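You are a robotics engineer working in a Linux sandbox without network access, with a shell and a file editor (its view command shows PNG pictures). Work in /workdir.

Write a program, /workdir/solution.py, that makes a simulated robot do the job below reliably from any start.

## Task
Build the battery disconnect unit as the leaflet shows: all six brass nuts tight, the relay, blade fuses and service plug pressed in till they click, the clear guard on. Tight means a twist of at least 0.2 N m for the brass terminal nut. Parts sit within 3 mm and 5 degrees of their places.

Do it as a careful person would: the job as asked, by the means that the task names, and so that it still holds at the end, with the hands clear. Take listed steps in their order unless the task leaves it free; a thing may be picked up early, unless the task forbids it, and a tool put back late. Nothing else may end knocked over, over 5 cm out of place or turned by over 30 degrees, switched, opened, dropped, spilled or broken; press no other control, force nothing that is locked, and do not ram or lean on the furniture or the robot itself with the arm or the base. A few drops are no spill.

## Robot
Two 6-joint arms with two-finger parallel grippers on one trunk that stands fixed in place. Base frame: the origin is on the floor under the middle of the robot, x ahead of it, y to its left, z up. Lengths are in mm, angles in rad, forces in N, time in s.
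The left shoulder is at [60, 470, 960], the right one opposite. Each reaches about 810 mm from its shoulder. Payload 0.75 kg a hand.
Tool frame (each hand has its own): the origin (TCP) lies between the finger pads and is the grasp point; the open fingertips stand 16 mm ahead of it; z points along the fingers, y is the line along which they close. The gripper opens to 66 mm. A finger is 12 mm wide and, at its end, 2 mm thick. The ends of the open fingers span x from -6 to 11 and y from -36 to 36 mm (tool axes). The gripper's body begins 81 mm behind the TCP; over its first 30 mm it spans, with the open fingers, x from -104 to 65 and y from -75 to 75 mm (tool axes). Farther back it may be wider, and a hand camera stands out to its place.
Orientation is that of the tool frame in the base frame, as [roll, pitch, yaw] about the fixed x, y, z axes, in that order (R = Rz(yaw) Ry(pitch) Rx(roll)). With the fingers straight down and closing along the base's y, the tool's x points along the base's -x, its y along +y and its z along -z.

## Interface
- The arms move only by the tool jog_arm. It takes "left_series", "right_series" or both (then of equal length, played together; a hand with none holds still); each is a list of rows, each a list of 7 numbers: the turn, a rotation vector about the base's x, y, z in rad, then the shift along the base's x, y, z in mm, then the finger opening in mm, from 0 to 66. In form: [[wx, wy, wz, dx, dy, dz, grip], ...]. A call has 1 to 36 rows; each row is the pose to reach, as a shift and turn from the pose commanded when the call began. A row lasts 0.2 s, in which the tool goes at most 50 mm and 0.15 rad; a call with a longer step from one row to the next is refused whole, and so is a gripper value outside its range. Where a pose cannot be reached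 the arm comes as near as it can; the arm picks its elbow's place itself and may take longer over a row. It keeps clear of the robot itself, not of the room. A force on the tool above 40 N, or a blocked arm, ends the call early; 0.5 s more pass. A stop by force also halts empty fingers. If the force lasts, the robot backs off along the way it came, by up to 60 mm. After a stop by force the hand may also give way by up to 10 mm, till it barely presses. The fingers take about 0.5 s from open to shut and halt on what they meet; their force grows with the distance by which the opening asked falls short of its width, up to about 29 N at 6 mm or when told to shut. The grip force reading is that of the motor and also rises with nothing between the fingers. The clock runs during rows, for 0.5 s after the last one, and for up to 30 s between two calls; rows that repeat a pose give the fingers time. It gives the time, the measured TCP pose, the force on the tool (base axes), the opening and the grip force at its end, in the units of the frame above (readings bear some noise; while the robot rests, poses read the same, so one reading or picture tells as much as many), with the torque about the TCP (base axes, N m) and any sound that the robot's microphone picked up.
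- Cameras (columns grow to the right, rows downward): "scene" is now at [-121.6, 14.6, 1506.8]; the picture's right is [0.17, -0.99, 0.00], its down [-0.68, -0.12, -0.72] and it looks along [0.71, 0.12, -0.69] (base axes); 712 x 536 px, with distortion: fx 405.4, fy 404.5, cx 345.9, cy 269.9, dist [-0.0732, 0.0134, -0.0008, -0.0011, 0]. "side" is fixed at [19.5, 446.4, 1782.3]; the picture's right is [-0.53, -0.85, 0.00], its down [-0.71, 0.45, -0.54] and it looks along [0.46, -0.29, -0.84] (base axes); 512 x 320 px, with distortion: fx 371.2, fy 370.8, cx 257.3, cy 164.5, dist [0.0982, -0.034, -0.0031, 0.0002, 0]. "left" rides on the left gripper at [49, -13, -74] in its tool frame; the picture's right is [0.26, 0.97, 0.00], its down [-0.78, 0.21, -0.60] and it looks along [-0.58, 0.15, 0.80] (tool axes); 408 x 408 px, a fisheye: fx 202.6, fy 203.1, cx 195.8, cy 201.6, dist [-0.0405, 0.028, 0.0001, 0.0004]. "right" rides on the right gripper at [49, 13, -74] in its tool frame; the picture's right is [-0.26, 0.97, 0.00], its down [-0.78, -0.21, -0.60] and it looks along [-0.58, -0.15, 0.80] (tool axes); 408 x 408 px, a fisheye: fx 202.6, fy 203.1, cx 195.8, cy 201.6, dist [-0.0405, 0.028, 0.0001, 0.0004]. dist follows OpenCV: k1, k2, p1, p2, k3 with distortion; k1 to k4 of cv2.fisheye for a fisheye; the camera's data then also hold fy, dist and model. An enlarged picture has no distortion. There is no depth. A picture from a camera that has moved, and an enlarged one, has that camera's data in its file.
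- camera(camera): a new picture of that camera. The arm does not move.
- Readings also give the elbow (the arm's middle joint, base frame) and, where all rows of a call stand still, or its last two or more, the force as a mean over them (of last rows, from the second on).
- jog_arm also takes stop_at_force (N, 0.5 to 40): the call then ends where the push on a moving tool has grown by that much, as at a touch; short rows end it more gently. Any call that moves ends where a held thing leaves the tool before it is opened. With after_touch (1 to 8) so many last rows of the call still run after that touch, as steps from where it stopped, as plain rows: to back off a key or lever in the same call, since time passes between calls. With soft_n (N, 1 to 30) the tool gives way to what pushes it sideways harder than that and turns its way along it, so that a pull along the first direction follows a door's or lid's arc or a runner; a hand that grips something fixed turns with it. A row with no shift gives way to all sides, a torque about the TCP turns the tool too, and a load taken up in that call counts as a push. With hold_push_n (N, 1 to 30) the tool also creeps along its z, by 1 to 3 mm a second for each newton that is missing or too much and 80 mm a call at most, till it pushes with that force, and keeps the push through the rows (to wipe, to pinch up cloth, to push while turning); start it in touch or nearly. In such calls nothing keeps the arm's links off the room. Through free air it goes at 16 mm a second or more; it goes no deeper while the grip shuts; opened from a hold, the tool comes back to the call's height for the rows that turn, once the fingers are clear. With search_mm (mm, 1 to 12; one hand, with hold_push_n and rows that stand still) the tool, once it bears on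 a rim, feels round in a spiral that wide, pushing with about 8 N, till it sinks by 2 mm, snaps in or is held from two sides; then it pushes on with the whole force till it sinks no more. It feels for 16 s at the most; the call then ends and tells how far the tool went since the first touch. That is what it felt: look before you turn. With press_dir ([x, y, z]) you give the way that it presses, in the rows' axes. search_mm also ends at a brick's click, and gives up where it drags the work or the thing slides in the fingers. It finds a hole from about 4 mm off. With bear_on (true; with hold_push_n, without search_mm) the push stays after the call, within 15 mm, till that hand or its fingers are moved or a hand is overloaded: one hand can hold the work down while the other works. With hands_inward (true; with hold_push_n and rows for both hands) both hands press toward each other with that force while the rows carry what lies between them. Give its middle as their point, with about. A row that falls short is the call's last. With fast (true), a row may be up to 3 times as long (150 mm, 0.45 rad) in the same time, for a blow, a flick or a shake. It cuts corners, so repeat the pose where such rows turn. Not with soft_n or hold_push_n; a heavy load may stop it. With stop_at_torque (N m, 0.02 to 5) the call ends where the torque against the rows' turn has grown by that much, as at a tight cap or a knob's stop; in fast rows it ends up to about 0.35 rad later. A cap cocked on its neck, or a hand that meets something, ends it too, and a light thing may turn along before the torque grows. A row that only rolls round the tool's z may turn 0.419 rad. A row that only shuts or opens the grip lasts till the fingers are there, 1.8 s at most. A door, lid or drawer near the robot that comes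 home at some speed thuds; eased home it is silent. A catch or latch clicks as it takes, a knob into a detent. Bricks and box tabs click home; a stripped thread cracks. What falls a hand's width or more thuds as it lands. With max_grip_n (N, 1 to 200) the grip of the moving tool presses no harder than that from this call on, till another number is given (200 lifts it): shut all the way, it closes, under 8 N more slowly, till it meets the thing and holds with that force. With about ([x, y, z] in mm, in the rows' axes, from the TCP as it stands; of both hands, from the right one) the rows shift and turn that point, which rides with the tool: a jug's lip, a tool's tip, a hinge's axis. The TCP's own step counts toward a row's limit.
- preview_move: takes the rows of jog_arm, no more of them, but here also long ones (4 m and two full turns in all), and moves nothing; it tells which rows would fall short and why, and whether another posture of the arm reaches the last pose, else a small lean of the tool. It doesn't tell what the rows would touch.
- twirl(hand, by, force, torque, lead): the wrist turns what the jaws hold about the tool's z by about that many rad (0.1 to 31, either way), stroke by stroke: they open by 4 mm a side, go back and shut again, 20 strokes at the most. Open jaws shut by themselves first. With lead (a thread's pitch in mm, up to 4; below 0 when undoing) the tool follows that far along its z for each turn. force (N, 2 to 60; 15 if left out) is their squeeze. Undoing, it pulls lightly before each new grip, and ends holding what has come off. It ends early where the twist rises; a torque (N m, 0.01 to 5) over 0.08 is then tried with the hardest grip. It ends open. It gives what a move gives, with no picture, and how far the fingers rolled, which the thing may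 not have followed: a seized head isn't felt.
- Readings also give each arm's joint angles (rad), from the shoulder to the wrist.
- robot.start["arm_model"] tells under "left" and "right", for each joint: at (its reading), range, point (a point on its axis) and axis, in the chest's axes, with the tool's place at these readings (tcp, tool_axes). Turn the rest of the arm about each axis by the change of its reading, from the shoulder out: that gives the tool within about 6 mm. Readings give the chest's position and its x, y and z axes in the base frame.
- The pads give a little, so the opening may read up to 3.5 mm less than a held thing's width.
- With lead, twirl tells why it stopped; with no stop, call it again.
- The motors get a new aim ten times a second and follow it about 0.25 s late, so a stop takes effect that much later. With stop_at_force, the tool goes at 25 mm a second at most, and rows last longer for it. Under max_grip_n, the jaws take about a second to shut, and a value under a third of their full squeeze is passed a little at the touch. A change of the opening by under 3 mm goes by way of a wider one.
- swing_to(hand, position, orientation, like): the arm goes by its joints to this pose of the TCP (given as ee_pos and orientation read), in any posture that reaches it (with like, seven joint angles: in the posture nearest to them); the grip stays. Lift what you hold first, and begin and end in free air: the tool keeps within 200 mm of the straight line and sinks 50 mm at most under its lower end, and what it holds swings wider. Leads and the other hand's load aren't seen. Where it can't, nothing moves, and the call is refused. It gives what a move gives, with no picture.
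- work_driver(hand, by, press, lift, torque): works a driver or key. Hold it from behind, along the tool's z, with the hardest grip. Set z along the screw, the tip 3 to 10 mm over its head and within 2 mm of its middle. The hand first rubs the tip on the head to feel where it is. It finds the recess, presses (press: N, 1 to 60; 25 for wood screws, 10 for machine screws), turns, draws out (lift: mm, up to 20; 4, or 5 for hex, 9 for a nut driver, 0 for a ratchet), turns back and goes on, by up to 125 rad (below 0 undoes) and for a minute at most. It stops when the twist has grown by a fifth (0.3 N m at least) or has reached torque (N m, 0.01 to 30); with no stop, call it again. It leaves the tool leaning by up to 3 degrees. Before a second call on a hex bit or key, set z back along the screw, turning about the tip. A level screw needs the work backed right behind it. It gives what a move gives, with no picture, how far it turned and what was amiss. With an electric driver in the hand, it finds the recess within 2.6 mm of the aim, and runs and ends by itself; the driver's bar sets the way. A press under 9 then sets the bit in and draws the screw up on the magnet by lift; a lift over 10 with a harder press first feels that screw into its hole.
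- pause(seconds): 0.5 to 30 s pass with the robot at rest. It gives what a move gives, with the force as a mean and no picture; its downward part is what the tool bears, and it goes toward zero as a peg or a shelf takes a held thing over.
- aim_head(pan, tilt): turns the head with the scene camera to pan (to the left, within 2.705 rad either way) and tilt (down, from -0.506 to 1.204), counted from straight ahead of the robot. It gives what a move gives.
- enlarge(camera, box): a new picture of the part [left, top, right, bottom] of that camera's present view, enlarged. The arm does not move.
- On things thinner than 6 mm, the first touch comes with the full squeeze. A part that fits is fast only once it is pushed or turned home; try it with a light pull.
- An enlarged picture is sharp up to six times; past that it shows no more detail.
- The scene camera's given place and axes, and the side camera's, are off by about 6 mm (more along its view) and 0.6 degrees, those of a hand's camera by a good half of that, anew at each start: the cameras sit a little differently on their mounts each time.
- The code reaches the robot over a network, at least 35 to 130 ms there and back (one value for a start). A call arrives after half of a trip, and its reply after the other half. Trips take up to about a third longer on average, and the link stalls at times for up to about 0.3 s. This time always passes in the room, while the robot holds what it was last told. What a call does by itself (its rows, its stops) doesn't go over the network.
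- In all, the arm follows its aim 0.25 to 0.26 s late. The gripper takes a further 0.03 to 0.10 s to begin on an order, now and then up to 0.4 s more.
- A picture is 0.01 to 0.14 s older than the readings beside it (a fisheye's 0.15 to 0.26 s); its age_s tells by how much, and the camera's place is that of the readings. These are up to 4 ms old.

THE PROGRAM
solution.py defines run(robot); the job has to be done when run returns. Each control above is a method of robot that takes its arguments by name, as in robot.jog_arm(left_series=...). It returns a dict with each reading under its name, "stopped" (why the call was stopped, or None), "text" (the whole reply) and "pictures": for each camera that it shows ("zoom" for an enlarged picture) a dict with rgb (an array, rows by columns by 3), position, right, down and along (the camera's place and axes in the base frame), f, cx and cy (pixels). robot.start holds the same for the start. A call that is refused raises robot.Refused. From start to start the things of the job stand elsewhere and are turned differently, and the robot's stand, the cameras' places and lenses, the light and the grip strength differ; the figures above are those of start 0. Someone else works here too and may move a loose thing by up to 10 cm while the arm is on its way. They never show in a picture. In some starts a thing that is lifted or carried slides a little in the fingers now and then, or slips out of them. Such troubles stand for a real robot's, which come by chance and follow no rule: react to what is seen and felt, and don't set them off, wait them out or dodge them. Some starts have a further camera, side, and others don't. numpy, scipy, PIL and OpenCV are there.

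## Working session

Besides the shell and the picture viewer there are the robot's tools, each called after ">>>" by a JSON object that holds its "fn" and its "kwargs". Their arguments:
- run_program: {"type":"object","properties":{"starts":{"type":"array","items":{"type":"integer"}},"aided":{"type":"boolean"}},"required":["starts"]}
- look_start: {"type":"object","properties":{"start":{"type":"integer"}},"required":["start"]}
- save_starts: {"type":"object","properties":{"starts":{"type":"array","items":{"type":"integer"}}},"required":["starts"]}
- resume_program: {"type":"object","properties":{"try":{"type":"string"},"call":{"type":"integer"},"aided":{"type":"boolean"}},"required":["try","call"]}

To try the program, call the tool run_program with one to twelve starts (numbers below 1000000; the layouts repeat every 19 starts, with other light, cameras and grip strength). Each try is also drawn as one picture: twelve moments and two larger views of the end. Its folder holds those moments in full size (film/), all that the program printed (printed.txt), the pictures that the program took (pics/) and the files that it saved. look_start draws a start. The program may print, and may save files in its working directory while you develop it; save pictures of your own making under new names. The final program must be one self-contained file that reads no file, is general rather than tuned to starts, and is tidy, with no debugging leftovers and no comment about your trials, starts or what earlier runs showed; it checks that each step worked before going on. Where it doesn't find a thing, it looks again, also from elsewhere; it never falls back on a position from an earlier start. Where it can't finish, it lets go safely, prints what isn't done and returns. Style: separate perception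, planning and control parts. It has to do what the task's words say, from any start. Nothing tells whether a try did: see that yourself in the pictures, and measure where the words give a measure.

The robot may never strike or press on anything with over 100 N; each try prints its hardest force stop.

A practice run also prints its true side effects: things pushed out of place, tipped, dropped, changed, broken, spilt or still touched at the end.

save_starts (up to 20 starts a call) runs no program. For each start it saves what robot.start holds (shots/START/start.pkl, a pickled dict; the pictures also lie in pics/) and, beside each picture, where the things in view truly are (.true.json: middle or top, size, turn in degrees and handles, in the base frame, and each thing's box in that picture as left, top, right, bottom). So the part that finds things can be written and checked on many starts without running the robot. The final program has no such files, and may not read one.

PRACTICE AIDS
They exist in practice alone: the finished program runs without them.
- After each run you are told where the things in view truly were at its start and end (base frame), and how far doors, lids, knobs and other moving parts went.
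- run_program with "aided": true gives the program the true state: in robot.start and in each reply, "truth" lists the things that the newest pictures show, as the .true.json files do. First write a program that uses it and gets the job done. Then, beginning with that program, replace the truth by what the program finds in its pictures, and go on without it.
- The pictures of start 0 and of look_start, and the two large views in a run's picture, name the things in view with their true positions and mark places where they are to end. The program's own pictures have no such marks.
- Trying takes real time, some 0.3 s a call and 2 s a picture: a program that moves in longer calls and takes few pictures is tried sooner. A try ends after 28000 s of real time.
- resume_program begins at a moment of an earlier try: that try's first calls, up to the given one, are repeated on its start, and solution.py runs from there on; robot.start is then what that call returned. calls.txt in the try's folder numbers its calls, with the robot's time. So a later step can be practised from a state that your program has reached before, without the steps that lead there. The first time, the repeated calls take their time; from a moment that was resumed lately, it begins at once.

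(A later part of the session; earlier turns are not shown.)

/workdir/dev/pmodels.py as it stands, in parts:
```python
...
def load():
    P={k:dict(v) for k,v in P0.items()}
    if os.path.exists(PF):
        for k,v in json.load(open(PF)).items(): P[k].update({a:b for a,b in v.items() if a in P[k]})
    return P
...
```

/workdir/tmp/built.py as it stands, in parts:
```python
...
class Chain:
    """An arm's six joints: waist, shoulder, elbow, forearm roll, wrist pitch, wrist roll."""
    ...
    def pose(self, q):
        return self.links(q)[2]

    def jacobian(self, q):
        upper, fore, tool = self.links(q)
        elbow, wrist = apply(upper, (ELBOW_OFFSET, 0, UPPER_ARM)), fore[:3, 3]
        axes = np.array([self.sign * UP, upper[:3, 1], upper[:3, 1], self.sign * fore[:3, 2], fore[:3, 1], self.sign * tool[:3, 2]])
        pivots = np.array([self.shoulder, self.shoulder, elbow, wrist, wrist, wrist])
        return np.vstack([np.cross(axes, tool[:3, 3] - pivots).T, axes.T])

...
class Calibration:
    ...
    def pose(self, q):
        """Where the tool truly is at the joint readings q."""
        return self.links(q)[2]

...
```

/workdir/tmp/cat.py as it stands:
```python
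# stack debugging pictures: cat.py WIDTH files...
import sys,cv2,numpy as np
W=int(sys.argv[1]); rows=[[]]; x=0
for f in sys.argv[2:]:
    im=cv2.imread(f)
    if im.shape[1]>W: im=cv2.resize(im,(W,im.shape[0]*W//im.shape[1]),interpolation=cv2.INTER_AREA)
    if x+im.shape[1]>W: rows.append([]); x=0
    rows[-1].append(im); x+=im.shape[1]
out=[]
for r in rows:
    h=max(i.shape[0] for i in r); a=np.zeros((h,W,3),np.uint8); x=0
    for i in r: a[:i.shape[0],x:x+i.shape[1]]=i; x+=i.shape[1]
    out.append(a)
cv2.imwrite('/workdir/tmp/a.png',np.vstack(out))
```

```bash
cd /workdir; cat src/h_sight.py
```

```text
from f_world import *  # build: drop
from g_control import *  # build: drop

# ----------------------------------------------------------------------------
# Perception: taking pictures and measuring in them
# ----------------------------------------------------------------------------

HEAD_AIM = dict(pan=0.0, tilt=0.85)
SURVEYED = np.array(list(itertools.product((235, 880), (-690, 690), (740, 800))), float)


class Eyes:
    """The head's camera, which stays as it is aimed, and the cameras of the hands."""

    def __init__(self, link, world, arms):
        self.link, self.world, self.arms = link, world, arms
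        self.head = None

    def robot(self):
        return [body for arm in self.arms for body in arm.bodies()]

    def scene(self):
        return self.world.bodies() + self.world.furniture + self.robot()

    def survey(self):
        """One sharp picture of the whole bench."""
        if self.head is None:
            self.link.call("aim_head", **HEAD_AIM)
        wide = self.link.shot("scene")
        self.head = self.head or Frame(Picture.stated_pose(wide))
        picture = Picture(wide, self.head)
        pixels = np.clip(picture.project(SURVEYED), 0, picture.size)
        tile = np.round(picture.size / 5.5)
        starts = [np.linspace(a, b - t, int((b - a - t) / (t - 12)) + 2) for a, b, t in zip(pixels.min(0), pixels.max(0), tile)]
        tiles = [self.link.shot("scene", (u, v, u + tile[0], v + tile[1])) for v in starts[1] for u in starts[0]]
        return Picture(stitched(tiles, wide), self.head)

    def _close_up(self, camera, frame, points, margin):
        lens = Picture(self.link.lenses[camera], frame)
        pixels = np.clip(lens.project((points[:, None] + margin * np.vstack([np.eye(3), -np.eye(3)])).reshape(-1, 3)), 0, lens.size)
        size = lens.size * np.clip((np.ptp(pixels, axis=0) / lens.size).max(), 1 / 6, 1)
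        if size[0] > 0.55 * lens.size[0]:
            return Picture(self.link.shot(camera), frame)
        low = np.clip((pixels.min(0) + pixels.max(0) - size) / 2, 0, lens.size - size)
        return Picture(self.link.shot(camera, np.r_[low, low + size]), frame)

    def from_head(self, points, margin=10.0):
        return self._close_up("scene", self.head, points, margin)

    def from_hand(self, arm, points=None, margin=5.0, frame=None):
        """The hand's picture of these points, or its whole picture."""
        frame = frame or Frame(arm.eye())
        return Picture(self.link.shot(arm.side), frame) if points is None else self._close_up(arm.side, frame, points, margin)

    def take_bearings(self, arm):
        """Finds where the hand's camera is from the chassis and the mats, and corrects the arm's model. Tells whether it could."""
        q, frame = arm.joints(), Frame(arm.eye())
        doubt = arm.model.doubt(q)
        frame.belief, frame.weight = frame.pose.copy(), np.linalg.inv(2 * doubt)
        wide, marks = self.from_hand(arm, frame=frame), [self.world.chassis] + self.world.trays
        pairs, scene = [(wide, body) for body in marks], self.scene()
        if np.trace(doubt[3:, 3:]) > DEG ** 2:
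            for step in (3, 2):
                Fit(pairs, [frame], scene, 400).run((step,), search=True)
        Fit(pairs, [frame], scene, 600).run((2, 1))
        close = self.from_hand(arm, apply(self.world.chassis.pose, [(-60, -75, 30), (60, -75, 30), (0, 36, 60)]), frame=frame)
        frame.expect(3, DEG)
        fit = Fit(pairs + [(close, self.world.chassis)], [frame], scene, 900).run((1, 1))
        quality, count = fit.quality(self.world.chassis)
        self.last = fit, quality, count  # build: drop
        if quality > 0.3 and count > 100:
            arm.model.learn(q, frame.pose, frame.covariance)
            return True
        return False

    def share_seen(self, frame, body, points=None):
        """The share of a body, or of some points, that nothing else hides from a camera."""
        points = apply(body.pose, body.shape.skin(body.shape.radius / 4)) if points is None else points
        sight = points - frame.pose[:3, 3]
        far = cast_rays([other for other in self.scene() if other is not body], frame.pose[:3, 3], unit(sight))[0]
        return float(np.mean(far > np.linalg.norm(sight, axis=1) - 3))

    def inspect(self, thing, arm):
        """Measures anew where a loose thing lies, from a hand and from the head. Tells whether it is still about there."""
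        others, kind = [body for body in self.scene() if body is not thing], thing.kind
        pictures, search = [], None
        if self.share_seen(self.head, thing) > 0.5:
            pictures.append(self.from_head(thing.corners(), 15))
            plain = apply(thing.pose, kind.plain.skin(kind.plain.radius / 6))
            if self.share_seen(self.head, thing, plain) > 0.6 and not self.world.over_chassis(thing):
                search = self.world.search_at(self.world.coloured(pictures[0], others), kind, pictures[0].project(plain.mean(0)))
        near = self.from_hand(arm, thing.corners(), 10)
        sought = self.world.candidates(self.world.coloured(near, others), kind, others, (thing.middle(), 22))
        merit, seen = self.world.best_of(kind, [thing.pose] + [found.pose for _, found in sought[:1]], pictures + [near], others, search)
        self.note(seen.debug[2], f"inspect {kind.name} {merit:.2f}")  # build: drop
        if merit < (0.1 if search else 0.18):
            return False
        alike = [seen.pose, seen.pose @ QUARTER_TURN] if kind is RELAY and seen.pose[2, 2] > 0.7 else [seen.pose]
        thing.pose = kind.nearest(min(alike, key=lambda T: kind.off(T, thing.pose)[1]), thing.pose)
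        return True

    def _with_head(self, thing, points, pictures):
        """Adds the head's picture of these points if enough of the thing shows. Gives the frames that are then free."""
        if self.share_seen(self.head, thing) < 0.25:
            return []
        pictures.append(self.from_head(points, 15))
        pictures[-1].frame = Frame(self.head.pose).expect(0.7, 0.01 * DEG)
        return [pictures[-1].frame]

    def _refit(self, thing, arm, guesses, spread, turn, axes=np.eye(3)):
        """Fits a thing near each of the guessed poses, give or take spread and turn, or more if need be. Keeps the best, and tells how well it fits."""
        corners = np.vstack([apply(T, thing.shape.hull) for T in guesses])
        pictures, fits = [self.from_hand(arm, corners, 8)], []
        frames = self._with_head(thing, corners, pictures)
        for leeway in (0, 1, 3):
            for guess in guesses if leeway < 3 or max(fits)[1] < 0.36 else ():
                for frame in frames:
                    frame.pose = frame.belief.copy()
                thing.pose = guess
                for searching, steps in ((leeway > 0, (0.5 + 0.5 * leeway, 0.5)), (False, (0.4, 0.2))):
                    thing.expect(np.multiply(spread, leeway if searching else 1), turn * (leeway if searching else 1), axes=axes)
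                    fit = Fit([(picture, thing) for picture in pictures], [thing] + frames, self.scene(), 400).run(steps, searching, thing.middle())
                strain, quality = difference(thing.pose, guess), fit.quality()[0]
                fits.append((quality - min(0.15, 0.01 * strain @ thing.weight @ strain), quality, len(fits), thing.pose))
                thing.debug = fit if max(fits) is fits[-1] else thing.debug  # build: drop
        _, quality, _, thing.pose = max(fits)
        self.note(thing.debug, f"refit {thing.kind.name} {max(fits)[2]}")  # build: drop
        return quality

    def see_held(self, arm, others=()):
        """Measures how the thing lies in the hand: about as believed, or in one of the other grasps. Tells whether it is there."""
        thing, tool = arm.held.thing, arm.pose()
        quality = self._refit(thing, arm, [tool @ grasp for grasp in (arm.held.grasp, *others)], (2, 1, 2), np.array([2, 4, 2]) * DEG, tool[:3, :3])
        print("   held q %.2f" % quality, difference(inverse(tool) @ thing.pose, arm.held.grasp) * [1, 1, 1, 57, 57, 57])  # build: drop
        arm.held = arm.held._replace(grasp=inverse(tool) @ thing.pose)
        return quality > 0.25

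    def see_left(self, arm, thing):
        """Measures where a thing lies that the hand has just let go of. Tells whether it is about where it was left."""
        before = thing.pose  # build: drop
        quality = self._refit(thing, arm, [thing.pose], 2.0, 3 * DEG)
        print("   left q %.2f" % quality, difference(thing.pose, before) * [1, 1, 1, 57, 57, 57])  # build: drop
        return quality > 0.25

    def see_seat(self, arm, sights):
        """Measures the held thing and the chassis together, round these points. Gives the chassis' pose as the arm's model sees it."""
        thing, tool, frame = arm.held.thing, arm.pose(), Frame(arm.eye())
        pictures = [self.from_hand(arm, point[None], 22, frame) for point in sights if self.share_seen(frame, thing, point + 12 * np.vstack([np.eye(3), -np.eye(3)])) > 0.3]
        pictures.append(self.from_hand(arm, frame=frame))
        chassis = Thing(CHASSIS, self.world.chassis.pose).expect(1.0, 0.2 * DEG)
        thing.expect((0.7, 0.4, 0.7), np.array([0.7, 1.5, 0.7]) * DEG, axes=tool[:3, :3])
        free = [thing, chassis] + self._with_head(thing, sights, pictures)
        scene = [chassis if body is self.world.chassis else body for body in self.scene()]
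        fit = Fit(list(itertools.product(pictures, (thing, chassis))), free, scene, 400)
        fit.run((0.5, 0.25, 0.2), at=thing.middle())
        self.note(fit, f"seat {thing.kind.name}")  # build: drop
        arm.held = arm.held._replace(grasp=inverse(tool) @ thing.pose)
        return chassis.pose

    def see_chassis(self, spread=2.0):
        """Measures anew, from the head, where the chassis stands."""
        chassis = Thing(CHASSIS, self.world.chassis.pose)
        picture = self.from_head(chassis.corners(), 3 * spread)
        scene = [chassis if body is self.world.chassis else body for body in self.scene()]
        for searching, size in ((True, spread), (False, 1.0)):
            chassis.expect((size, size, 0.02), (1e-5, 1e-5, 0.5 * size * DEG))
            fit = Fit([(picture, chassis)], [chassis], scene, 1200).run((max(1, size / 2), 0.6), searching, chassis.middle())
        self.note(fit, "chassis")  # build: drop
        print("   chassis q %.2f" % fit.quality()[0], (difference(chassis.pose, self.world.chassis.pose) * [1, 1, 1, 57, 57, 57])[[0, 1, 5]])  # build: drop
        if fit.quality()[0] > 0.25:
            self.world.move_chassis(chassis.pose)
        return fit.quality()[0] > 0.25

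    def take_stock(self):
        """Surveys the bench: forgets the loose things that are gone from their spots, and seeks all that are missing."""
        picture, held = self.survey(), [arm.held.thing for arm in self.arms if arm.held]
        for thing in [thing for thing in self.world.things if not thing.place and thing not in held]:
            others = [body for body in self.scene() if body is not thing]
            if self.share_seen(self.head, thing) > 0.5 and not self.world.shows(picture, thing, others):
                print("   gone:", thing.kind.name)  # build: drop
                self.world.forget(thing)
        self.world.find(picture, PARTS, self.robot())
        __import__("rig").keep_scene(picture, self)  # build: drop

    def note(self, fit, text):  # build: drop
        import rig  # build: drop
        rig.show(fit, text)  # build: drop
```

```bash
cd /workdir; awk '/== back contactor/{p=1} p' runs/043_start27/printed.txt | sed 's/stopped in row/row/; s/(right hand): the force on the tool passed its limit at 40 N (the readings are from after the stop)//; s/; the commanded pose is now the measured one//' | cut -c1-210 | head -130
```

```text
[292 506s c72 f42] == back contactor
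   chassis q 0.60 [ 0.14 -0.04  0.01]
[293 506s c78 f43] plan 19.4 (True, 'right')
[296 518s c79 f44] take contactor right off 0.6 0.6 tilt 42 up 0.0
   at grasp [ 0.1  -0.03  0.03 -0.02 -0.06  0.01] width 46.1 41.4 31.5
   ! 299 jog_arm None row 5 
   ! 302 jog_arm None row 12 
   miss glide back_off [ 2.06 -1.1  17.04  0.43 -1.48 -0.41] q [ 0.16  1.04  0.88 -0.01  0.46 -2.55] dq [ -1.66 -33.06  18.96  -2.57 -12.62   8.44] way [ 1. -1. -1. -1.  1.  1.] F [ 16.4   2.8 -20.2]
Trouble: the right hand did not get to where it was sent.
[305 533s c79 f44] trouble
   ! 306 jog_arm None row 6 
   ! 309 jog_arm None row 10 
   ! 312 jog_arm None row 4 
   ! 315 jog_arm None row 6 
   ! 318 jog_arm None row 8 
   ! 321 jog_arm None row 6 
   ! 324 jog_arm None row 6 
Trouble: the right arm was stopped: row 6 .
[326 557s c79 f44] trouble
   ! 327 jog_arm None row 6 
   ! 330 jog_arm None row 5 
   ! 333 jog_arm None row 4 
   miss glide back_off [ 1.2   0.64 17.47  0.35 -1.16 -0.16] q [ 0.16  1.02  0.86 -0.    0.57 -2.57] dq [  0.6  -33.03  13.84   0.27  -1.79   4.19] way [ 1. -1. -1.  1. -1.  1.] F [ 24.2   2.9 -20.3]
Trouble: the right hand did not get to where it was sent.
[336 570s c79 f44] trouble
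   miss glide back_off [ 3.35 -0.39 23.45  0.23 -2.   -0.12] q [ 0.16  1.02  0.83 -0.    0.64 -2.57] dq [ -0.71 -39.85  12.19  -3.28  -7.49   2.7 ] way [ 1. -1. -1.  1.  1.  1.] F [ 28.5   3.7 -21.1]
Trouble: the right hand did not get to where it was sent.
[337 572s c79 f44] trouble
   ! 338 jog_arm None row 2 
   ! 341 jog_arm None row 9 
   ! 344 jog_arm None row 4 
   ! 347 jog_arm None row 5 
   miss glide back_off [ 2.02 -0.54 17.12  0.4  -1.49 -0.13] q [ 0.16  1.01  0.79 -0.01  0.71 -2.57] dq [ -1.86 -31.57  13.93   3.2   -9.06  -0.59] way [ 1. -1. -1. -1.  1.  1.] F [ 23.4   3.9 -19. ]
Trouble: the right hand did not get to where it was sent.
[350 586s c79 f44] trouble
   miss glide back_off [ 0.99 -0.39 13.85  0.15 -1.14 -0.15] q [ 0.16  1.    0.74 -0.    0.79 -2.57] dq [ -0.29 -26.82  13.    -2.31  -6.31   3.14] way [ 1. -1. -1. -1.  1.  1.] F [ 18.1   2.8 -18.1]
Trouble: the right hand did not get to where it was sent.
[351 589s c79 f44] trouble
   miss glide back_off [ 0.88 -0.78  9.99  0.15 -0.87 -0.19] q [ 0.17  1.    0.68 -0.    0.87 -2.57] dq [ -0.98 -18.57   8.12  -1.45  -4.96   2.87] way [ 1. -1. -1. -1.  1.  1.] F [ 16.1   2.5 -15.8]
   held q 0.35 [ -0.32  13.15   0.29  -3.63  -2.1  -20.46]
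   ! 355 jog_arm None row 3 
   ! 358 jog_arm None row 3 
   ! 361 jog_arm None row 5 
   ! 364 jog_arm None row 5 
   ! 367 jog_arm None row 4 
   ! 370 jog_arm None row 4 
   ! 373 jog_arm None row 4 
   ! 376 jog_arm None row 5 
   ! 379 jog_arm None row 3 
   ! 382 jog_arm None row 4 
   ! 385 jog_arm None row 5 
   ! 388 jog_arm None row 18 
   ! 391 jog_arm None row 4 
Trouble: the right arm was stopped: row 18 .
[393 633s c81 f45] trouble
   miss glide back_off [-0.67  0.3  -4.06 -0.15  0.28 -0.11] q [ 0.15  0.98  0.6   0.    1.04 -2.55] dq [ 1.57  2.85  6.43 -3.7  -4.12  3.84] way [-1. -1. -1.  1.  1.  1.] F [  2.8   0.9 -11.4]
   held q 0.36 [ 0.2   0.45  1.14 -0.43  1.14 -0.41]
   ! 397 jog_arm None row 3 
   ! 400 jog_arm None row 4 
   ! 403 jog_arm None row 5 
   ! 406 jog_arm None row 3 
   ! 409 jog_arm None row 4 
   ! 412 jog_arm None row 4 
   ! 415 jog_arm None row 5 
   ! 418 jog_arm None row 4 
   ! 421 jog_arm None row 3 
   ! 424 jog_arm None row 8 
   ! 427 jog_arm None row 4 
   ! 430 jog_arm None row 3 
   ! 433 jog_arm None row 4 
Trouble: the right arm was stopped: row 3 .
[435 675s c82 f46] trouble
Giving up: the step failed again and again.
   held q 0.35 [-6.27 -5.05 -3.28  5.33 -9.18  6.33]
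   ! 439 jog_arm None row 9 
   ! 442 jog_arm None row 3 
   ! 445 jog_arm None row 3 
   ! 448 jog_arm None row 6 
   ! 451 jog_arm None row 4 
   ! 454 jog_arm None row 5 
   ! 457 jog_arm None row 4 
   ! 460 jog_arm None row 3 
   ! 463 jog_arm None row 5 
   ! 466 jog_arm None row 28 
   ! 469 jog_arm None row 4 
   ! 472 jog_arm None row 6 
   held q 0.38 [-0.08 -0.28  0.24  0.68 -0.13  0.18]
   ! 480 jog_arm None row 7 
   ! 483 jog_arm None row 10 
   held q 0.49 [-0.03  0.35 -2.13 15.35 -5.87 -6.05]
   left q 0.06 [-0.    1.85  1.04 -3.1  -1.9   3.66]
Not done: back contactor, front contactor, main fuse, current sensor, back left nut, back left nut tight, back middle nut, back middle nut tight, back right nut, back right nut tight, front left nut, front left
rss 540 cpu 87



                                                                                                                                                                                                                  
```

```bash
cd /workdir; cat src/f_world.py | sed -n 30,254p
```

```text
                       flags=cv2.INTER_CUBIC, borderMode=cv2.BORDER_TRANSPARENT)
    return dict(tiles[0], rgb=rgb, f=f, fy=f * tiles[0].get("fy", tiles[0]["f"]) / tiles[0]["f"], cx=-low[0], cy=-low[1])


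class World:
    """The bench and the things on it."""

    def __init__(self):
        self.bench_z = USUAL_BENCH_Z
        self.head = self.bench = self.chassis = None
        self.trays, self.furniture, self.things, self.ghosts = [], [], [], []

    def bodies(self, without=()):
        return [b for b in [self.chassis, *self.trays, *self.things] if b is not None and b not in without]

    def move_chassis(self, pose):
        for thing in self.things:
            if thing.place:
                thing.pose = pose @ inverse(self.chassis.pose) @ thing.pose
        self.chassis.pose = pose

    def of_kind(self, kind):
        return [thing for thing in self.things if thing.kind is kind]

    def ground(self, points):
        """The height of the bench, a mat or the chassis' plate under each point."""
        z = np.full(points.shape[:-1], self.bench_z)
        for body, height in [(tray, MAT) for tray in self.trays] + [(self.chassis, FLOOR)] * (self.chassis is not None):
            local = apply(inverse(body.pose), points)[..., :2]
            z[(np.abs(local) < body.shape.bounds[1, :2]).all(-1)] = self.bench_z + height
        return z

    def over_chassis(self, thing, margin=0.0):
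        return (np.abs(apply(inverse(self.chassis.pose), thing.middle())[:2]) < CHASSIS.shape.bounds[1, :2] + margin).all()

    def on_bench(self, points, margin=0.0):
        x, y = np.moveaxis(apply(inverse(self.bench), points)[..., :2], -1, 0)
        return (x > BENCH_X[0] + margin) & (x < BENCH_X[1] - margin) & (y > BENCH_Y[0] + margin) & (y < BENCH_Y[1] - margin)

    def lowered(self, shape, T, ray):
        """The pose slid along ray till the shape rests on the ground."""
        points = apply(T, shape.points)
        return shift(*ray * (points[:, 2] - self.ground(points)).min() / max(-ray[2], 0.2)) @ T

    def lay_out(self, picture):
        """Finds the chassis and the mats in the head's picture, and corrects the camera's pose so that they lie level."""
        self.head, colouring = picture.frame, Colouring(picture, self.bench_z)
        x, y, _ = np.moveaxis(colouring.level(self.bench_z, 4), -1, 0)
        logs = colouring.logs[::4, ::4][(x > 380) & (x < 650) & (np.abs(y) < 560) & colouring.valid[::4, ::4]]
        light = logs.mean(1)
        colouring.balance(np.median(logs[(light > np.percentile(light, 78)) & (light < np.percentile(light, 92))], 0))
        self.bench = self._find_mats(colouring)
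        self.trays = [Thing(kind, self.bench @ shift(x)) for kind, x in zip(TRAYS, TRAY_X)]
        found = self.candidates(colouring, CHASSIS)
        if not found:
            return None
        self.chassis = found[0][1].expect((3, 3, 25), (1.0 * DEG, 1.0 * DEG, 2 * DEG))
        Fit([(picture, self.chassis)], [self.chassis], [self.chassis], 1500).run((4, 2, 1), search=True)
        seen = self.chassis.pose
        level = make_pose(rot_z(yaw_of(seen)), seen[:3, 3])
        picture.frame.pose = level @ inverse(seen) @ picture.frame.pose
        self.chassis.pose, self.bench_z = level, level[2, 3]
        self.bench = self._find_mats(colouring)
        for tray, x in zip(self.trays, TRAY_X):
            tray.pose = self.bench @ shift(x)
            Fit([(picture, tray)], [tray.expect((5, 5, 0.5), (1e-3, 1e-3, 1.5 * DEG))], self.bodies(), 800).run((6, 3, 2), search=True)
        bodies = [body.expect((2, 2, 0.02), (1e-5, 1e-5, DEG), make_pose(rot_z(yaw_of(body.pose)), [*body.pose[:2, 3], self.bench_z]))
                  for body in self.bodies()]
        Fit([(picture, body) for body in bodies], [picture.frame.expect(2, 0.2 * DEG)] + bodies, bodies, 2000).run((2, 1))
        left, right = (tray.pose[:3, 3] for tray in self.trays)
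        self.bench = make_pose(rot_z(math.atan2(*(right - left)[1::-1])), (left + right) / 2)
        self.furniture = [Body(LEAFLET, self.bench), Body(TUB, self.bench), Body(DECK, np.eye(4))]
        return self.chassis

    def _find_mats(self, colouring):
        """The bench's frame: where two dark rectangles lie in light surroundings."""
        cell, best = 4.0, (-np.inf, None)
        u, v = np.meshgrid(np.arange(-470, 471, cell), np.arange(-190, 191, cell))
        beyond = np.maximum(np.abs(np.abs(u) - TRAY_X[1]) - 140, np.abs(v) - 165)
        kernel = (((beyond < 0) & (beyond > -20)) * 1.0 - ((beyond > 0) & (beyond < 20))).astype(np.float32)
        dark = np.clip(-colouring.light / 0.4, 0, 1) * 2 - 1
        dark = (dark * colouring.valid * (colouring.saturation < 0.12)).astype(np.float32)
        x, y = np.meshgrid(np.arange(-720, 721, cell), np.arange(-400, 401, cell))
        for yaw in np.arange(-110, -69, 2) * DEG:
            T = make_pose(rot_z(yaw), (530, 0, self.bench_z))
            cells = colouring.picture.project(apply(T, np.stack([x, y, np.full_like(x, MAT)], -1))) / colouring.stride
            match = cv2.matchTemplate(cv2.remap(dark, cells.astype(np.float32), None, cv2.INTER_LINEAR), kernel, cv2.TM_CCORR)
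            row, column = np.unravel_index(match.argmax(), match.shape)
            if match.max() > best[0]:
                best = match.max(), T @ shift(x[row, column] - u[0, 0], y[row, column] - v[0, 0])
        return best[1]

    def coloured(self, picture, others):
        """The picture's colouring, balanced where the bench or a mat should show, with what others account for set aside."""
        colouring = Colouring(picture, self.bench_z)
        some = np.s_[::5, ::5]
        ground, logs = colouring.level(self.bench_z, 5).reshape(-1, 3), colouring.logs[some].reshape(-1, 3)
        eye = picture.pose[:3, 3]
        _, material, index = cast_rays(self.bodies() + self.furniture + others, eye, unit(ground - eye))
        mat = material == MATERIAL["mat"]
        plain = (mat | (index < 0) & self.on_bench(ground, 10)) & colouring.valid[some].ravel()
        logs = (logs + 0.5 * mat[:, None])[plain] if plain.sum() > 20 else logs
        colouring.balance(np.median(logs, 0) + np.percentile(logs.mean(1), 60) - np.median(logs.mean(1)))
        for body in others:
            colouring.claim(body)
        return colouring

    def candidates(self, colouring, kind, others=(), near=None):
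        """Likely things of a kind in the picture, as (merit, thing), the best first. near: (point, distance) to which the search keeps."""
        lifted = colouring.level(near[0][2] if near else self.bench_z + MAT + kind.plain.middle[2], 4)
        x, y = np.moveaxis(apply(inverse(self.bench), lifted)[..., :2], -1, 0)
        allowed = self.on_bench(lifted, -15) & ((np.abs(x) > 214) | (y < 165))
        if near:
            allowed &= np.linalg.norm(lifted - near[0], axis=-1) < near[1] + kind.plain.radius / 2
        allowed = cv2.resize(allowed.astype(np.uint8), colouring.valid.shape[::-1], interpolation=cv2.INTER_NEAREST) > 0
        found = []
        for seed in colouring.seeds(kind, allowed, 3 if near else 2 * kind.count + 8):
            for floor_z in self.floors(colouring.picture, kind, seed)[:None if near else 1]:
                search = Search(colouring, kind, seed, floor_z)
                poses = search.run(1 + kind.level, UPRIGHT)
                poses += [] if kind.level else search.run(2, ON_FACE + ON_SIDE) + search.run(3, UPRIGHT + ON_FACE + ON_SIDE + [rot_x(math.pi)], True)
                guesses = [T for T, mean in poses if mean > 0.15 or kind is CHASSIS]
                if guesses:
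                    found.append(self.best_of(kind, guesses, [colouring.picture], list(others), search))
        return sorted(found, key=lambda f: -f[0])

    def floors(self, picture, kind, pixel):
        """The heights at which a thing seen at a pixel may rest: on the ground, or on what stands on the chassis."""
        if kind is CHASSIS:
            return [self.bench_z]
        under = lambda z: self.ground(picture.on_level(pixel, z + 15))[0]
        return [under(self.bench_z)] + [z for z in self.bench_z + np.arange(FLOOR + 15, 80, 15) if under(z) > self.bench_z + MAT]

    def search_at(self, colouring, kind, pixel):
        return Search(colouring, kind, pixel, self.floors(colouring.picture, kind, pixel)[0])

    def best_of(self, kind, guesses, pictures, others, search=None):
        """Fits each guess, the best one's look-alikes, and the nearest poses of rest. Gives the merit of the best, and it as a thing."""
        judge = functools.partial(self._judge, kind, pictures, others, search)
        tried = [judge(T) for T in guesses]
        _, merit, best = max(tried, key=lambda t: t[0])
        if (merit > 0.08 or self._by_hand(pictures, best.pose)) and not kind.level:
            tried += [judge(T) for T in kind.look_alikes(best.pose)]
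            for _, _, thing in sorted(tried, key=lambda t: -t[0])[:2]:
                R = thing.pose[:3, :3]
                axis = R[:, np.abs(R[2]).argmax()]
                if abs(axis[2]) > math.cos(28 * DEG):
                    tried.append(judge(turned_about(thing.pose, rotation_between(axis * np.sign(axis[2]), UP), thing.middle()), True))
        return max(tried, key=lambda t: t[0])[1:]

    @staticmethod
    def _by_hand(pictures, T):
        return norm(pictures[-1].pose[:3, 3] - T[:3, 3]) < 450

    def _judge(self, kind, pictures, others, search, start, resting=False):
        """Fits a guess to the pictures' edges. Gives its rank among other guesses, its merit, and the thing."""
        thing, fit, by_hand = Thing(kind, start), None, self._by_hand(pictures, start)
        grounded = kind is not CHASSIS and (resting or not by_hand)
        tilt, yaw = (2 * DEG, 3 * DEG) if kind.level else (1.5 * DEG if resting else 10 * DEG, 10 * DEG)
        for searching, steps in ((True, (1.8, 0.9) if kind.level or by_hand else (0.9,)), (False, (0.6, 0.25) if by_hand else (0.9, 0.3))):
            ray = unit(thing.middle() - (pictures[-1] if grounded else self.head).pose[:3, 3])
            if grounded:
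                thing.pose = self.lowered(kind.shape, thing.pose, ray)
            thing.expect((4, 4, 0.5 if grounded and by_hand else 4), (tilt, tilt, yaw), make_pose(start[:3, :3], thing.pose[:3, 3]) if resting else None)
            thing.weight[:3, :3] -= np.outer(ray, ray) * (1 / 4 ** 2 - 1 / 10 ** 2) * (not grounded)
            fit = Fit([(picture, thing) for picture in pictures], [thing], others + [thing], 250).run(steps, searching, thing.middle())
        if grounded and not by_hand:
            thing.pose = self.lowered(kind.shape, thing.pose, ray)
        quality = np.mean([share for share, count in (fit.quality(picture=picture) for picture in pictures) if count > 10] or [0])
        mean, area = search.mean_evidence(thing.pose) if search else (0.6, 1)
        merit = quality * min(1, quality / 0.35) ** 2 * max(mean, 0) * self._plausible(thing)
        odds = (1.15 if resting else 1) * (1 if self._stays(thing, others) else 0.6)
        if by_hand:
            odds *= fit.quality(picture=pictures[-1])[1] ** 0.7     # the more edges it accounts for, the better
        elif thing.pose[2, 2] < -0.6 and kind is not MAIN_FUSE:
            odds *= 0.55
        thing.debug = quality, mean, fit  # build: drop
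        return quality * merit * area ** 0.5 * odds, merit, thing

    def _stays(self, thing, others):
        """Whether a thing would stay as it lies: on a broad side, or against something."""
        up = np.abs(thing.pose[2, :3])
        if up[0] < 0.2 if thing.kind is MAIN_FUSE else (up[0] if thing.kind in BLADE_FUSES else up.max()) > 0.975:
            return True
        points = apply(thing.pose, thing.shape.skin(4.0))
        points = points[points[:, 2] > self.ground(points) + 4]
        return any(body.shape.gap(apply(inverse(body.pose), points), 3).min(initial=3) < 2.5 for body in others)

    def _plausible(self, thing):
        """Near 1 round the kit; less toward the back of the bench, and for a thing that would stick in the leaflet."""
        x, y, _ = apply(inverse(self.bench), thing.corners()).T
        sunk = max(0, (y - LEAFLET.bounds[0, 1] - 8)[np.abs(x) < 205].max(initial=0)) * (thing.kind is not GUARD)
        return math.exp(-0.5 * (max(0, y.mean() - 230) / 70) ** 2 - 0.5 * (sunk / 8) ** 2)

    def shows(self, picture, thing, others):
        """Whether the picture shows a thing where it is believed to be."""
        seen = Thing(thing.kind, thing.pose).expect(1.5, 2 * DEG)
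        quality = Fit([(picture, seen)], [seen], others + [seen], 250).run((1.2, 0.6, 0.3), at=seen.middle()).quality()[0]
        print("   shows", thing.kind.name, "%.2f" % quality) if quality < 0.45 else None  # build: drop
        return quality > 0.25

    def evidence(self, colouring, thing):
        pixel = colouring.picture.project(apply(thing.pose, thing.kind.plain.middle))
        return self.search_at(colouring, thing.kind, pixel).mean_evidence(thing.pose)[0]

    def forget(self, thing):
        """Drops a thing that is not where it was believed to be. Its like at that spot is trusted less from now on."""
        self.things.remove(thing)
        self.ghosts.append(thing)

    def find(self, picture, kinds, others=(), near=None):
        """Seeks the things of these kinds that are missing, and adds those that it finds."""
        known = self.bodies() + list(others)
        colouring, found = self.coloured(picture, known), []
        for least in (0.3, 0.2, 0.12):
            for kind in (kind for kind in kinds if len(self.of_kind(kind)) < kind.count):
                for merit, thing in self.candidates(colouring, kind, known, near):
                    merit *= 0.55 ** sum(ghost.kind is kind and norm(ghost.middle() - thing.middle()) < 10 for ghost in self.ghosts)
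                    found += [(merit, max(0.1, self.evidence(colouring, thing)), thing)] if merit > 0.12 else []
            for merit, evidence, thing in sorted(found, key=lambda c: -c[0] * c[2].shape.radius ** 0.5):
                if len(self.of_kind(thing.kind)) < thing.kind.count and merit * self.evidence(colouring, thing) / evidence > least:
                    self.things.append(thing)
                    known.append(thing)
                    colouring.claim(thing)
                    thing.round = least  # build: drop
```

```bash
cd /workdir; ls runs/043_start27/ | tr '\n' ' '; ./py tmp/cat.py 1400 runs/043_start27/f044* runs/043_start27/f045* runs/043_start27/f046* runs/043_start27/f047*; sed -n 290,312p runs/043_start27/calls.txt | cut -c1-200; grep -n "def tray_pieces" -A22 src/d_models.py; grep -n "def contactor_pieces" -A14 src/d_models.py
```

```text
calls.txt ck_0080_cal.pkl ck_0292_chassis.pkl f001_inspect.jpg f002_chassis.jpg f003_stock.jpg f004_inspect.jpg f005_refit.jpg f006_refit.jpg f007_refit.jpg f008_inspect.jpg f009_refit.jpg f010_refit.jpg f011_refit.jpg f012_inspect.jpg f013_refit.jpg f014_refit.jpg f015_refit.jpg f016_inspect.jpg f017_refit.jpg f018_refit.jpg f019_refit.jpg f020_inspect.jpg f021_refit.jpg f022_refit.jpg f023_refit.jpg f024_inspect.jpg f025_inspect.jpg f026_refit.jpg f027_refit.jpg f028_refit.jpg f029_inspect.jpg f030_refit.jpg f031_refit.jpg f032_refit.jpg f033_inspect.jpg f034_refit.jpg f035_refit.jpg f036_refit.jpg f037_inspect.jpg f038_refit.jpg f039_refit.jpg f040_refit.jpg f041_stock.jpg f042_chassis.jpg f043_chassis.jpg f044_inspect.jpg f045_refit.jpg f046_refit.jpg f047_refit.jpg f048_refit.jpg f049_refit.jpg f050_refit.jpg f051_inspect.jpg film film.png log.pkl pics printed.txt solution.py 290 498.8 s jog_arm
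291 506.5 s jog_arm
292 506.5 s enlarge
293 506.8 s enlarge
294 518.0 s jog_arm
295 518.1 s enlarge
296 518.4 s enlarge
297 521.4 s jog_arm
298 522.9 s jog_arm
299 524.3 s jog_arm
300 525.0 s swing_to
301 525.8 s swing_to
302 528.7 s jog_arm
303 529.5 s swing_to
304 530.3 s swing_to
305 532.7 s jog_arm
306 534.4 s jog_arm
307 535.3 s swing_to
308 536.3 s swing_to
309 538.9 s jog_arm
310 539.6 s swing_to
311 540.4 s swing_to
312 541.8 s jog_arm
55:def contactor_pieces():
56-    return [drum(0, 0, (0, 36.2), 41.3, "black"), drum(0, 0, (36.2, 50), 41.5, "cream")] + drilled_bar(118.7, 19.5, (44, 47), "copper")
57-
58-
59-def sensor_pieces():
60-    pieces = [box(span(0, 39.4), span(0, 29.8), span(0, 22), "blue", 2.0), patch(span(0, 16.1), span(0, 10.4), 11, "black")]
61-    return pieces + drilled_bar(118.7, 19.7, span(-3.8, BAR), "copper")
62-
63-
64-def main_fuse_pieces():
65-    rings = (((-5.4, 5.4), 25.8, "red"), ((-25.8, -17.3), 26.1, "steel"), ((-17.3, -5.4), 25.6, "white"),
66-             ((5.4, 17.3), 25.6, "white"), ((17.3, 25.8), 26.1, "steel"))
67-    return [drum(0, 0, *r).moved(rot_y(math.pi / 2)) for r in rings] + drilled_bar(118.6, 19.7, span(0, BAR), "steel")
68-
69-
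```

View /workdir/tmp/a.png

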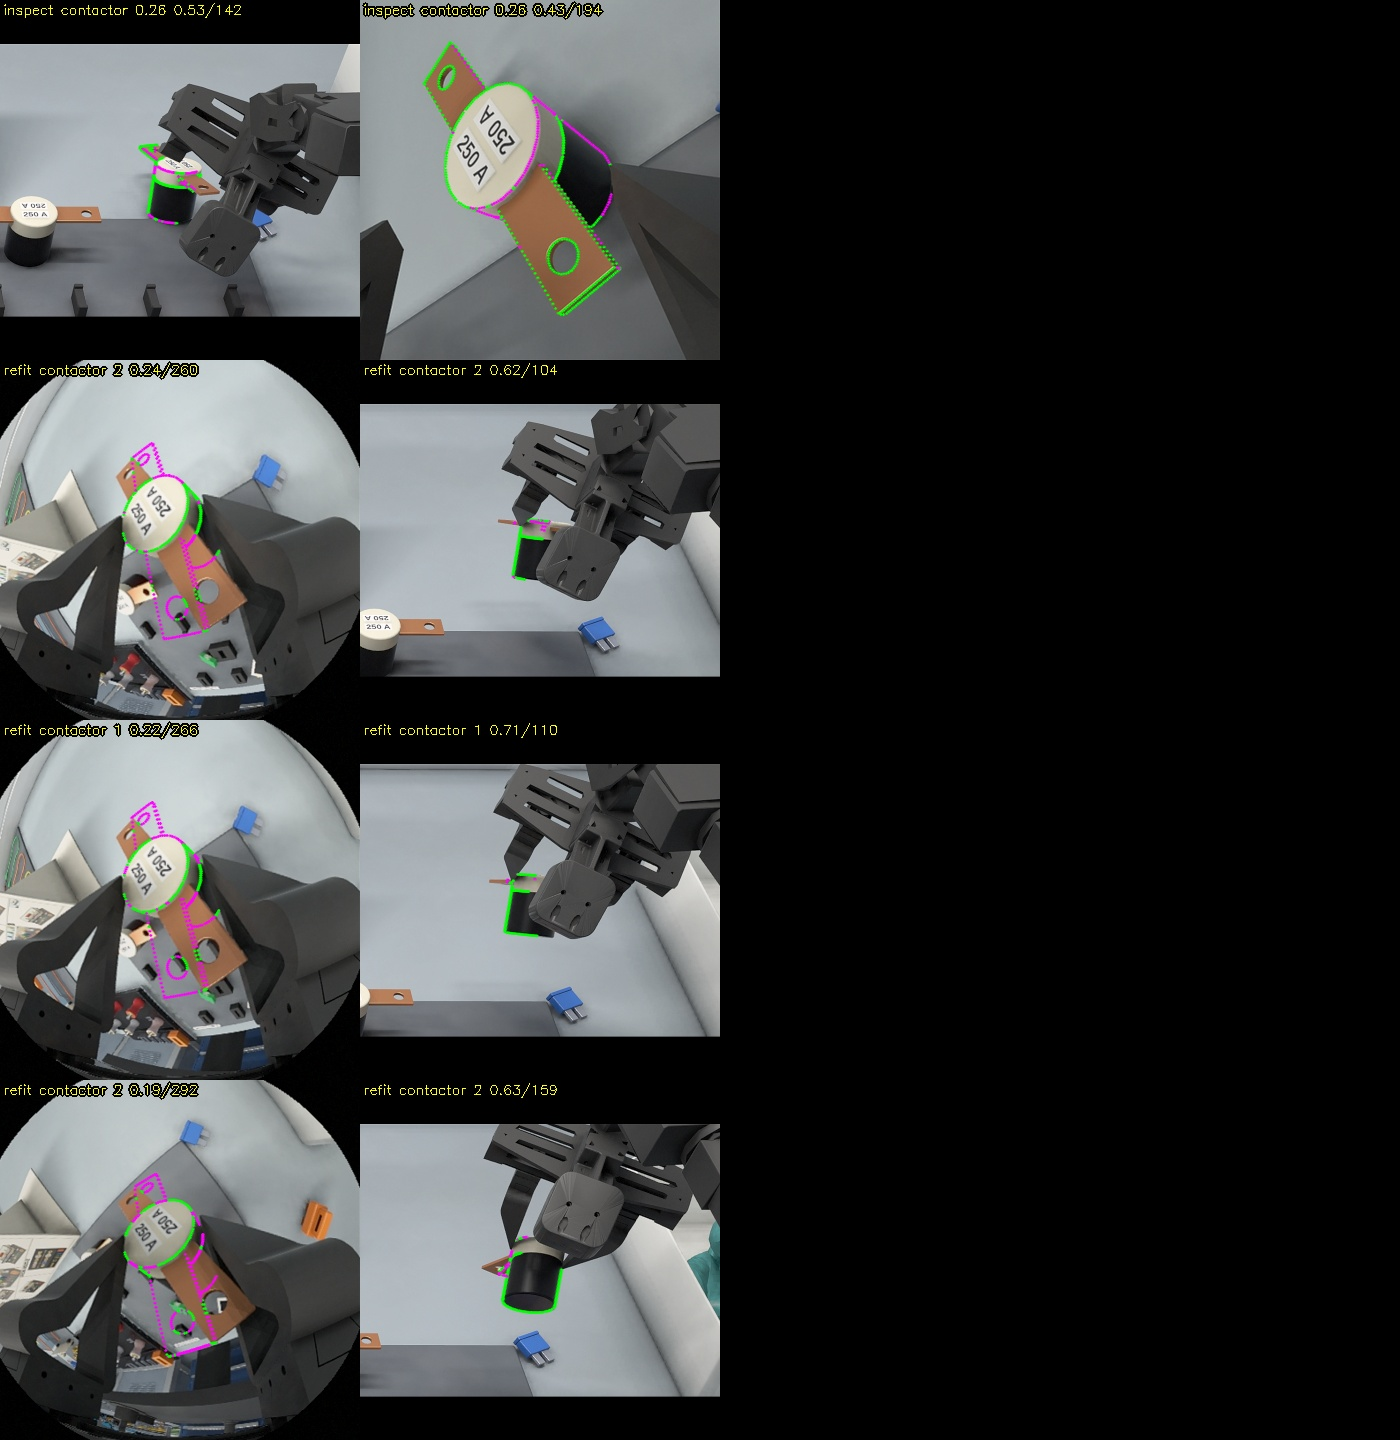

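```bash
cd /workdir; cat > tmp/q3.py <<'EOF'
from rig import *
L=pickle.load(open(f'/workdir/runs/{sys.argv[1]}/log.pkl','rb'))
ch=Chain('right')
for m in L:
    if m['side']=='right' and int(sys.argv[2])<=m['call']<=int(sys.argv[3]):
        J=ch.jacobian(m['q']); 
        print(m['call'],m['who'][1][:8],m['n'],'q0',m['q0'][[1,2,4]],'q',m['q'][[1,2,4]],'tgt-q',(1e3*(m['target']-m['q'])[[1,2,4]]).round(),'cmd-q',(1e3*(m['command']-m['q'])[[1,2,4]]).round(),'F',m['force'],'xyz',ch.pose(m['q'])[:3,3].round(),(m['stop'] or '')[11:17],m['held'])
EOF
./py tmp/q3.py 043_start27 292 400; grep -n "weight" src/d_models.py | cut -c1-200
```

```text
294 travel 24 q0 [-0.34  2.06  1.43] q [0.89 1.13 0.33] tgt-q [-1.  5. -3.] cmd-q [ -8. -10.  -8.] F [-19.2  -2.8   5.4] xyz [ 732. -359.  828.]  None
297 approach 7 q0 [0.89 1.13 0.33] q [1.06 0.91 0.39] tgt-q [ 0. -0.  1.] cmd-q [ -7. -15.   4.] F [-26.2  -4.3   6.2] xyz [ 759. -354.  796.]  None
301 back_off 4 q0 [1.06 0.9  0.39] q [1.06 0.9  0.41] tgt-q [-46.  -1.  37.] cmd-q [-42. -12.  -7.] F [-12.9  -2.7  -4.4] xyz [ 760. -357.  802.] row 5  contactor
304 back_off 16 q0 [1.06 0.9  0.41] q [1.05 0.91 0.42] tgt-q [-38.  -8.  28.] cmd-q [-41. -13.  -3.] F [ 9.   1.7 -4.6] xyz [ 758. -356.  802.] row 12 contactor
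305 back_off 8 q0 [1.05 0.91 0.42] q [1.04 0.88 0.46] tgt-q [-33.  19. -13.] cmd-q [-103.   -4.  -13.] F [ 16.4   2.8 -20.2] xyz [ 760. -355.  812.]  contactor
308 back_off 5 q0 [1.04 0.88 0.46] q [1.04 0.87 0.5 ] tgt-q [-49.  -2.  10.] cmd-q [-42.  -9.  -6.] F [10.3  1.3 -4.2] xyz [ 754. -356.  808.] row 6  contactor
311 back_off 19 q0 [1.04 0.87 0.5 ] q [1.04 0.86 0.51] tgt-q [-48.  12.   3.] cmd-q [-42. -12.  -7.] F [ 4.1  0.4 -3.7] xyz [ 757. -356.  813.] row 10 contactor
314 back_off 9 q0 [1.04 0.86 0.51] q [1.04 0.87 0.51] tgt-q [-47.   3.   6.] cmd-q [-42. -12.  -6.] F [ 2.3  0.5 -5.4] xyz [ 755. -356.  811.] row 4  contactor
317 back_off 17 q0 [1.04 0.87 0.51] q [1.04 0.87 0.52] tgt-q [-46.   2.  -7.] cmd-q [-42. -11.  -9.] F [ 3.  -0.1 -5.3] xyz [ 753. -356.  809.] row 6  contactor
320 back_off 10 q0 [1.04 0.87 0.52] q [1.04 0.87 0.51] tgt-q [-45.   5.   2.] cmd-q [-43.  -8.  -6.] F [ 5.8  0.4 -4.2] xyz [ 755. -356.  812.] row 8  contactor
323 back_off 17 q0 [1.04 0.87 0.51] q [1.04 0.87 0.5 ] tgt-q [-45.  -2.   8.] cmd-q [-42. -11.  -7.] F [ 6.5  0.6 -5.2] xyz [ 754. -356.  810.] row 6  contactor
326 back_off 10 q0 [1.04 0.87 0.5 ] q [1.04 0.88 0.51] tgt-q [-44.  -6.  -2.] cmd-q [-41. -12.  -8.] F [-14.2  -1.7  -4. ] xyz [ 752. -357.  808.] row 6  contactor
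329 back_off 5 q0 [1.04 0.88 0.51] q [1.04 0.86 0.57] tgt-q [-46.  11.   1.] cmd-q [-42. -12.  -6.] F [ 4.6  0.5 -4. ] xyz [ 749. -360.  810.] row 6  contactor
332 back_off 15 q0 [1.04 0.86 0.57] q [1.04 0.87 0.57] tgt-q [-45.   5.   3.] cmd-q [-40. -13.  -1.] F [12.4  1.2 -4.4] xyz [ 748. -362.  808.] row 5  contactor
335 back_off 9 q0 [1.04 0.87 0.57] q [1.03 0.87 0.57] tgt-q [-40.  -2.  -2.] cmd-q [-41.  -9.  -9.] F [-5.4 -0.1 -4.9] xyz [ 747. -362.  809.] row 4  contactor
336 back_off 16 q0 [1.03 0.87 0.57] q [1.02 0.86 0.57] tgt-q [-33.  14.  -2.] cmd-q [-103.   -9.  -12.] F [ 24.2   2.9 -20.3] xyz [ 751. -358.  820.]  contactor
337 back_off 6 q0 [1.02 0.86 0.57] q [1.02 0.83 0.64] tgt-q [-40.  12.  -7.] cmd-q [-110.  -10.   -7.] F [ 28.5   3.7 -21.1] xyz [ 748. -358.  826.]  contactor
340 back_off 7 q0 [1.02 0.83 0.64] q [1.02 0.83 0.64] tgt-q [-41. -29.  67.] cmd-q [-43. -11.  -5.] F [17.1  2.8 -4.7] xyz [ 747. -358.  824.] row 2  contactor
343 back_off 18 q0 [1.02 0.83 0.64] q [1.02 0.81 0.66] tgt-q [-37.  -7.  41.] cmd-q [-42. -13.  -4.] F [ 6.   0.9 -4.2] xyz [ 749. -357.  832.] row 9  contactor
346 back_off 8 q0 [1.02 0.81 0.66] q [1.02 0.81 0.67] tgt-q [-38. -12.  38.] cmd-q [-42. -13.  -2.] F [12.6  2.5 -3.5] xyz [ 747. -358.  830.] row 4  contactor
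349 back_off 15 q0 [1.02 0.81 0.67] q [1.02 0.82 0.67] tgt-q [-36. -19.  36.] cmd-q [-42. -11.  -6.] F [ 9.3  0.3 -4.3] xyz [ 745. -358.  828.] row 5  contactor
350 back_off 9 q0 [1.02 0.82 0.67] q [1.01 0.79 0.71] tgt-q [-32.  14.  -9.] cmd-q [-102.   -9.   -9.] F [ 23.4   3.9 -19. ] xyz [ 746. -357.  839.]  contactor
351 back_off 8 q0 [1.01 0.79 0.71] q [1.   0.74 0.79] tgt-q [-27.  13.  -6.] cmd-q [-97.  -9.  -6.] F [ 18.1   2.8 -18.1] xyz [ 745. -357.  855.]  contactor
352 back_off 8 q0 [1.   0.74 0.79] q [1.   0.68 0.87] tgt-q [-19.   8.  -5.] cmd-q [-89. -14.  -4.] F [ 16.1   2.5 -15.8] xyz [ 745. -356.  875.]  contactor
357 travel 56 q0 [1.   0.68 0.87] q [1.   0.69 0.87] tgt-q [-1338.  1367.   554.] cmd-q [-42. -11.  -1.] F [21.8  3.4 -2.7] xyz [ 743. -360.  872.] row 3  contactor
360 travel 416 q0 [1.   0.69 0.87] q [1.   0.71 0.86] tgt-q [-1341.  1345.   563.] cmd-q [-43. -16.   2.] F [ 9.3  1.7 -4.3] xyz [ 740. -361.  862.] row 3  contactor
363 glide 7 q0 [1.   0.71 0.86] q [0.99 0.67 0.98] tgt-q [-185.   -7.  128.] cmd-q [-43.  -7.  -9.] F [-4.2 -0.8 -5. ] xyz [ 730. -363.  871.] row 5  contactor
366 travel 214 q0 [0.99 0.67 0.98] q [0.99 0.68 0.93] tgt-q [-1337.  1379.   497.] cmd-q [-43.  -9.  -3.] F [22.6  4.2 -1.9] xyz [ 737. -363.  872.] row 5  contactor
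369 glide 7 q0 [0.99 0.68 0.93] q [0.99 0.66 1.01] tgt-q [-185.  -33.  161.] cmd-q [-42. -13.  -4.] F [ 8.2  1.4 -4.9] xyz [ 727. -365.  874.] row 4  contactor
372 travel 428 q0 [0.99 0.66 1.01] q [0.99 0.69 0.98] tgt-q [-1333.  1369.   448.] cmd-q [-41. -12.  -2.] F [20.7  3.4 -3.8] xyz [ 727. -365.  866.] row 4  contactor
375 glide 7 q0 [0.99 0.69 0.98] q [0.98 0.65 1.07] tgt-q [-183.  -15.  146.] cmd-q [-41.  -9.  -8.] F [-19.9  -3.4  -8.4] xyz [ 718. -367.  876.] row 4  contactor
378 travel 219 q0 [0.98 0.65 1.07] q [0.99 0.66 1.04] tgt-q [-1329.  1397.   386.] cmd-q [-38.  -9.  -7.] F [-6.7 -1.8 -5.3] xyz [ 722. -366.  874.] row 5  contactor
381 glide 7 q0 [0.99 0.66 1.04] q [0.99 0.66 1.07] tgt-q [-189.  -52.  214.] cmd-q [-42.  -8.  -3.] F [ 5.5  0.7 -3.3] xyz [ 717. -367.  871.] row 3  contactor
384 travel 437 q0 [0.99 0.66 1.07] q [0.99 0.67 1.04] tgt-q [-1330.  1390.   383.] cmd-q [-44.  -4.  -6.] F [20.7  3.2 -1.9] xyz [ 720. -368.  870.] row 4  contactor
387 glide 7 q0 [0.99 0.67 1.04] q [0.98 0.62 1.15] tgt-q [-181.   -3.  131.] cmd-q [-43.  -5.  -7.] F [16.8  2.8 -1.6] xyz [ 710. -369.  885.] row 5  contactor
390 travel 222 q0 [0.98 0.62 1.15] q [1.   0.71 0.87] tgt-q [-1340.  1342.   562.] cmd-q [-42.  -8.  -4.] F [12.7  2.2 -2.8] xyz [ 740. -366.  861.] row 18 contactor
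393 glide 7 q0 [1.   0.71 0.87] q [1.   0.68 0.95] tgt-q [-187.  -20.  156.] cmd-q [-42. -11.  -2.] F [20.5  3.2 -3.2] xyz [ 732. -368.  867.] row 4  contactor
394 back_off 8 q0 [1.   0.68 0.95] q [0.98 0.6  1.04] tgt-q [ 3.  6. -4.] cmd-q [-68. -16.  -3.] F [  2.8   0.9 -11.4] xyz [ 733. -368.  901.]  contactor
399 travel 80 q0 [0.98 0.6  1.04] q [0.98 0.61 1.04] tgt-q [-106.  790. -311.] cmd-q [-42.  -4.  -5.] F [17.7  2.7 -1. ] xyz [ 732. -369.  899.] row 3  contactor
151:    plain: the pieces that show their colours plainly, if not all do.  weight: in N.
154:    def __init__(self, name, pieces, marks=(), count=1, turns=(HALF_TURN,), level=False, plain=None, weight=0.3):
156:        self.weight = weight
182:CONTACTOR = Kind("contactor", contactor_pieces(), (("cream", 10), ("copper", 30), ("black", 25)), count=2, weight=2.8)
183:SENSOR = Kind("current sensor", sensor_pieces(), (("blue", 10), ("copper", 30)), weight=0.8)
184:MAIN_FUSE = Kind("main fuse", main_fuse_pieces(), (("red", 6), ("white", 12)), turns=(HALF_TURN, rot_x(math.pi), rot_y(math.pi)), weight=1.2)
186:BARRIER = Kind("barrier plate", barrier_pieces(), (("cream", 22),), level=True, weight=0.6)
190:GUARD = Kind("guard", guard_pieces(), (("orange", 12), ("yellow", 70)), level=True, plain=guard_top_pieces(), weight=2.2)
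```

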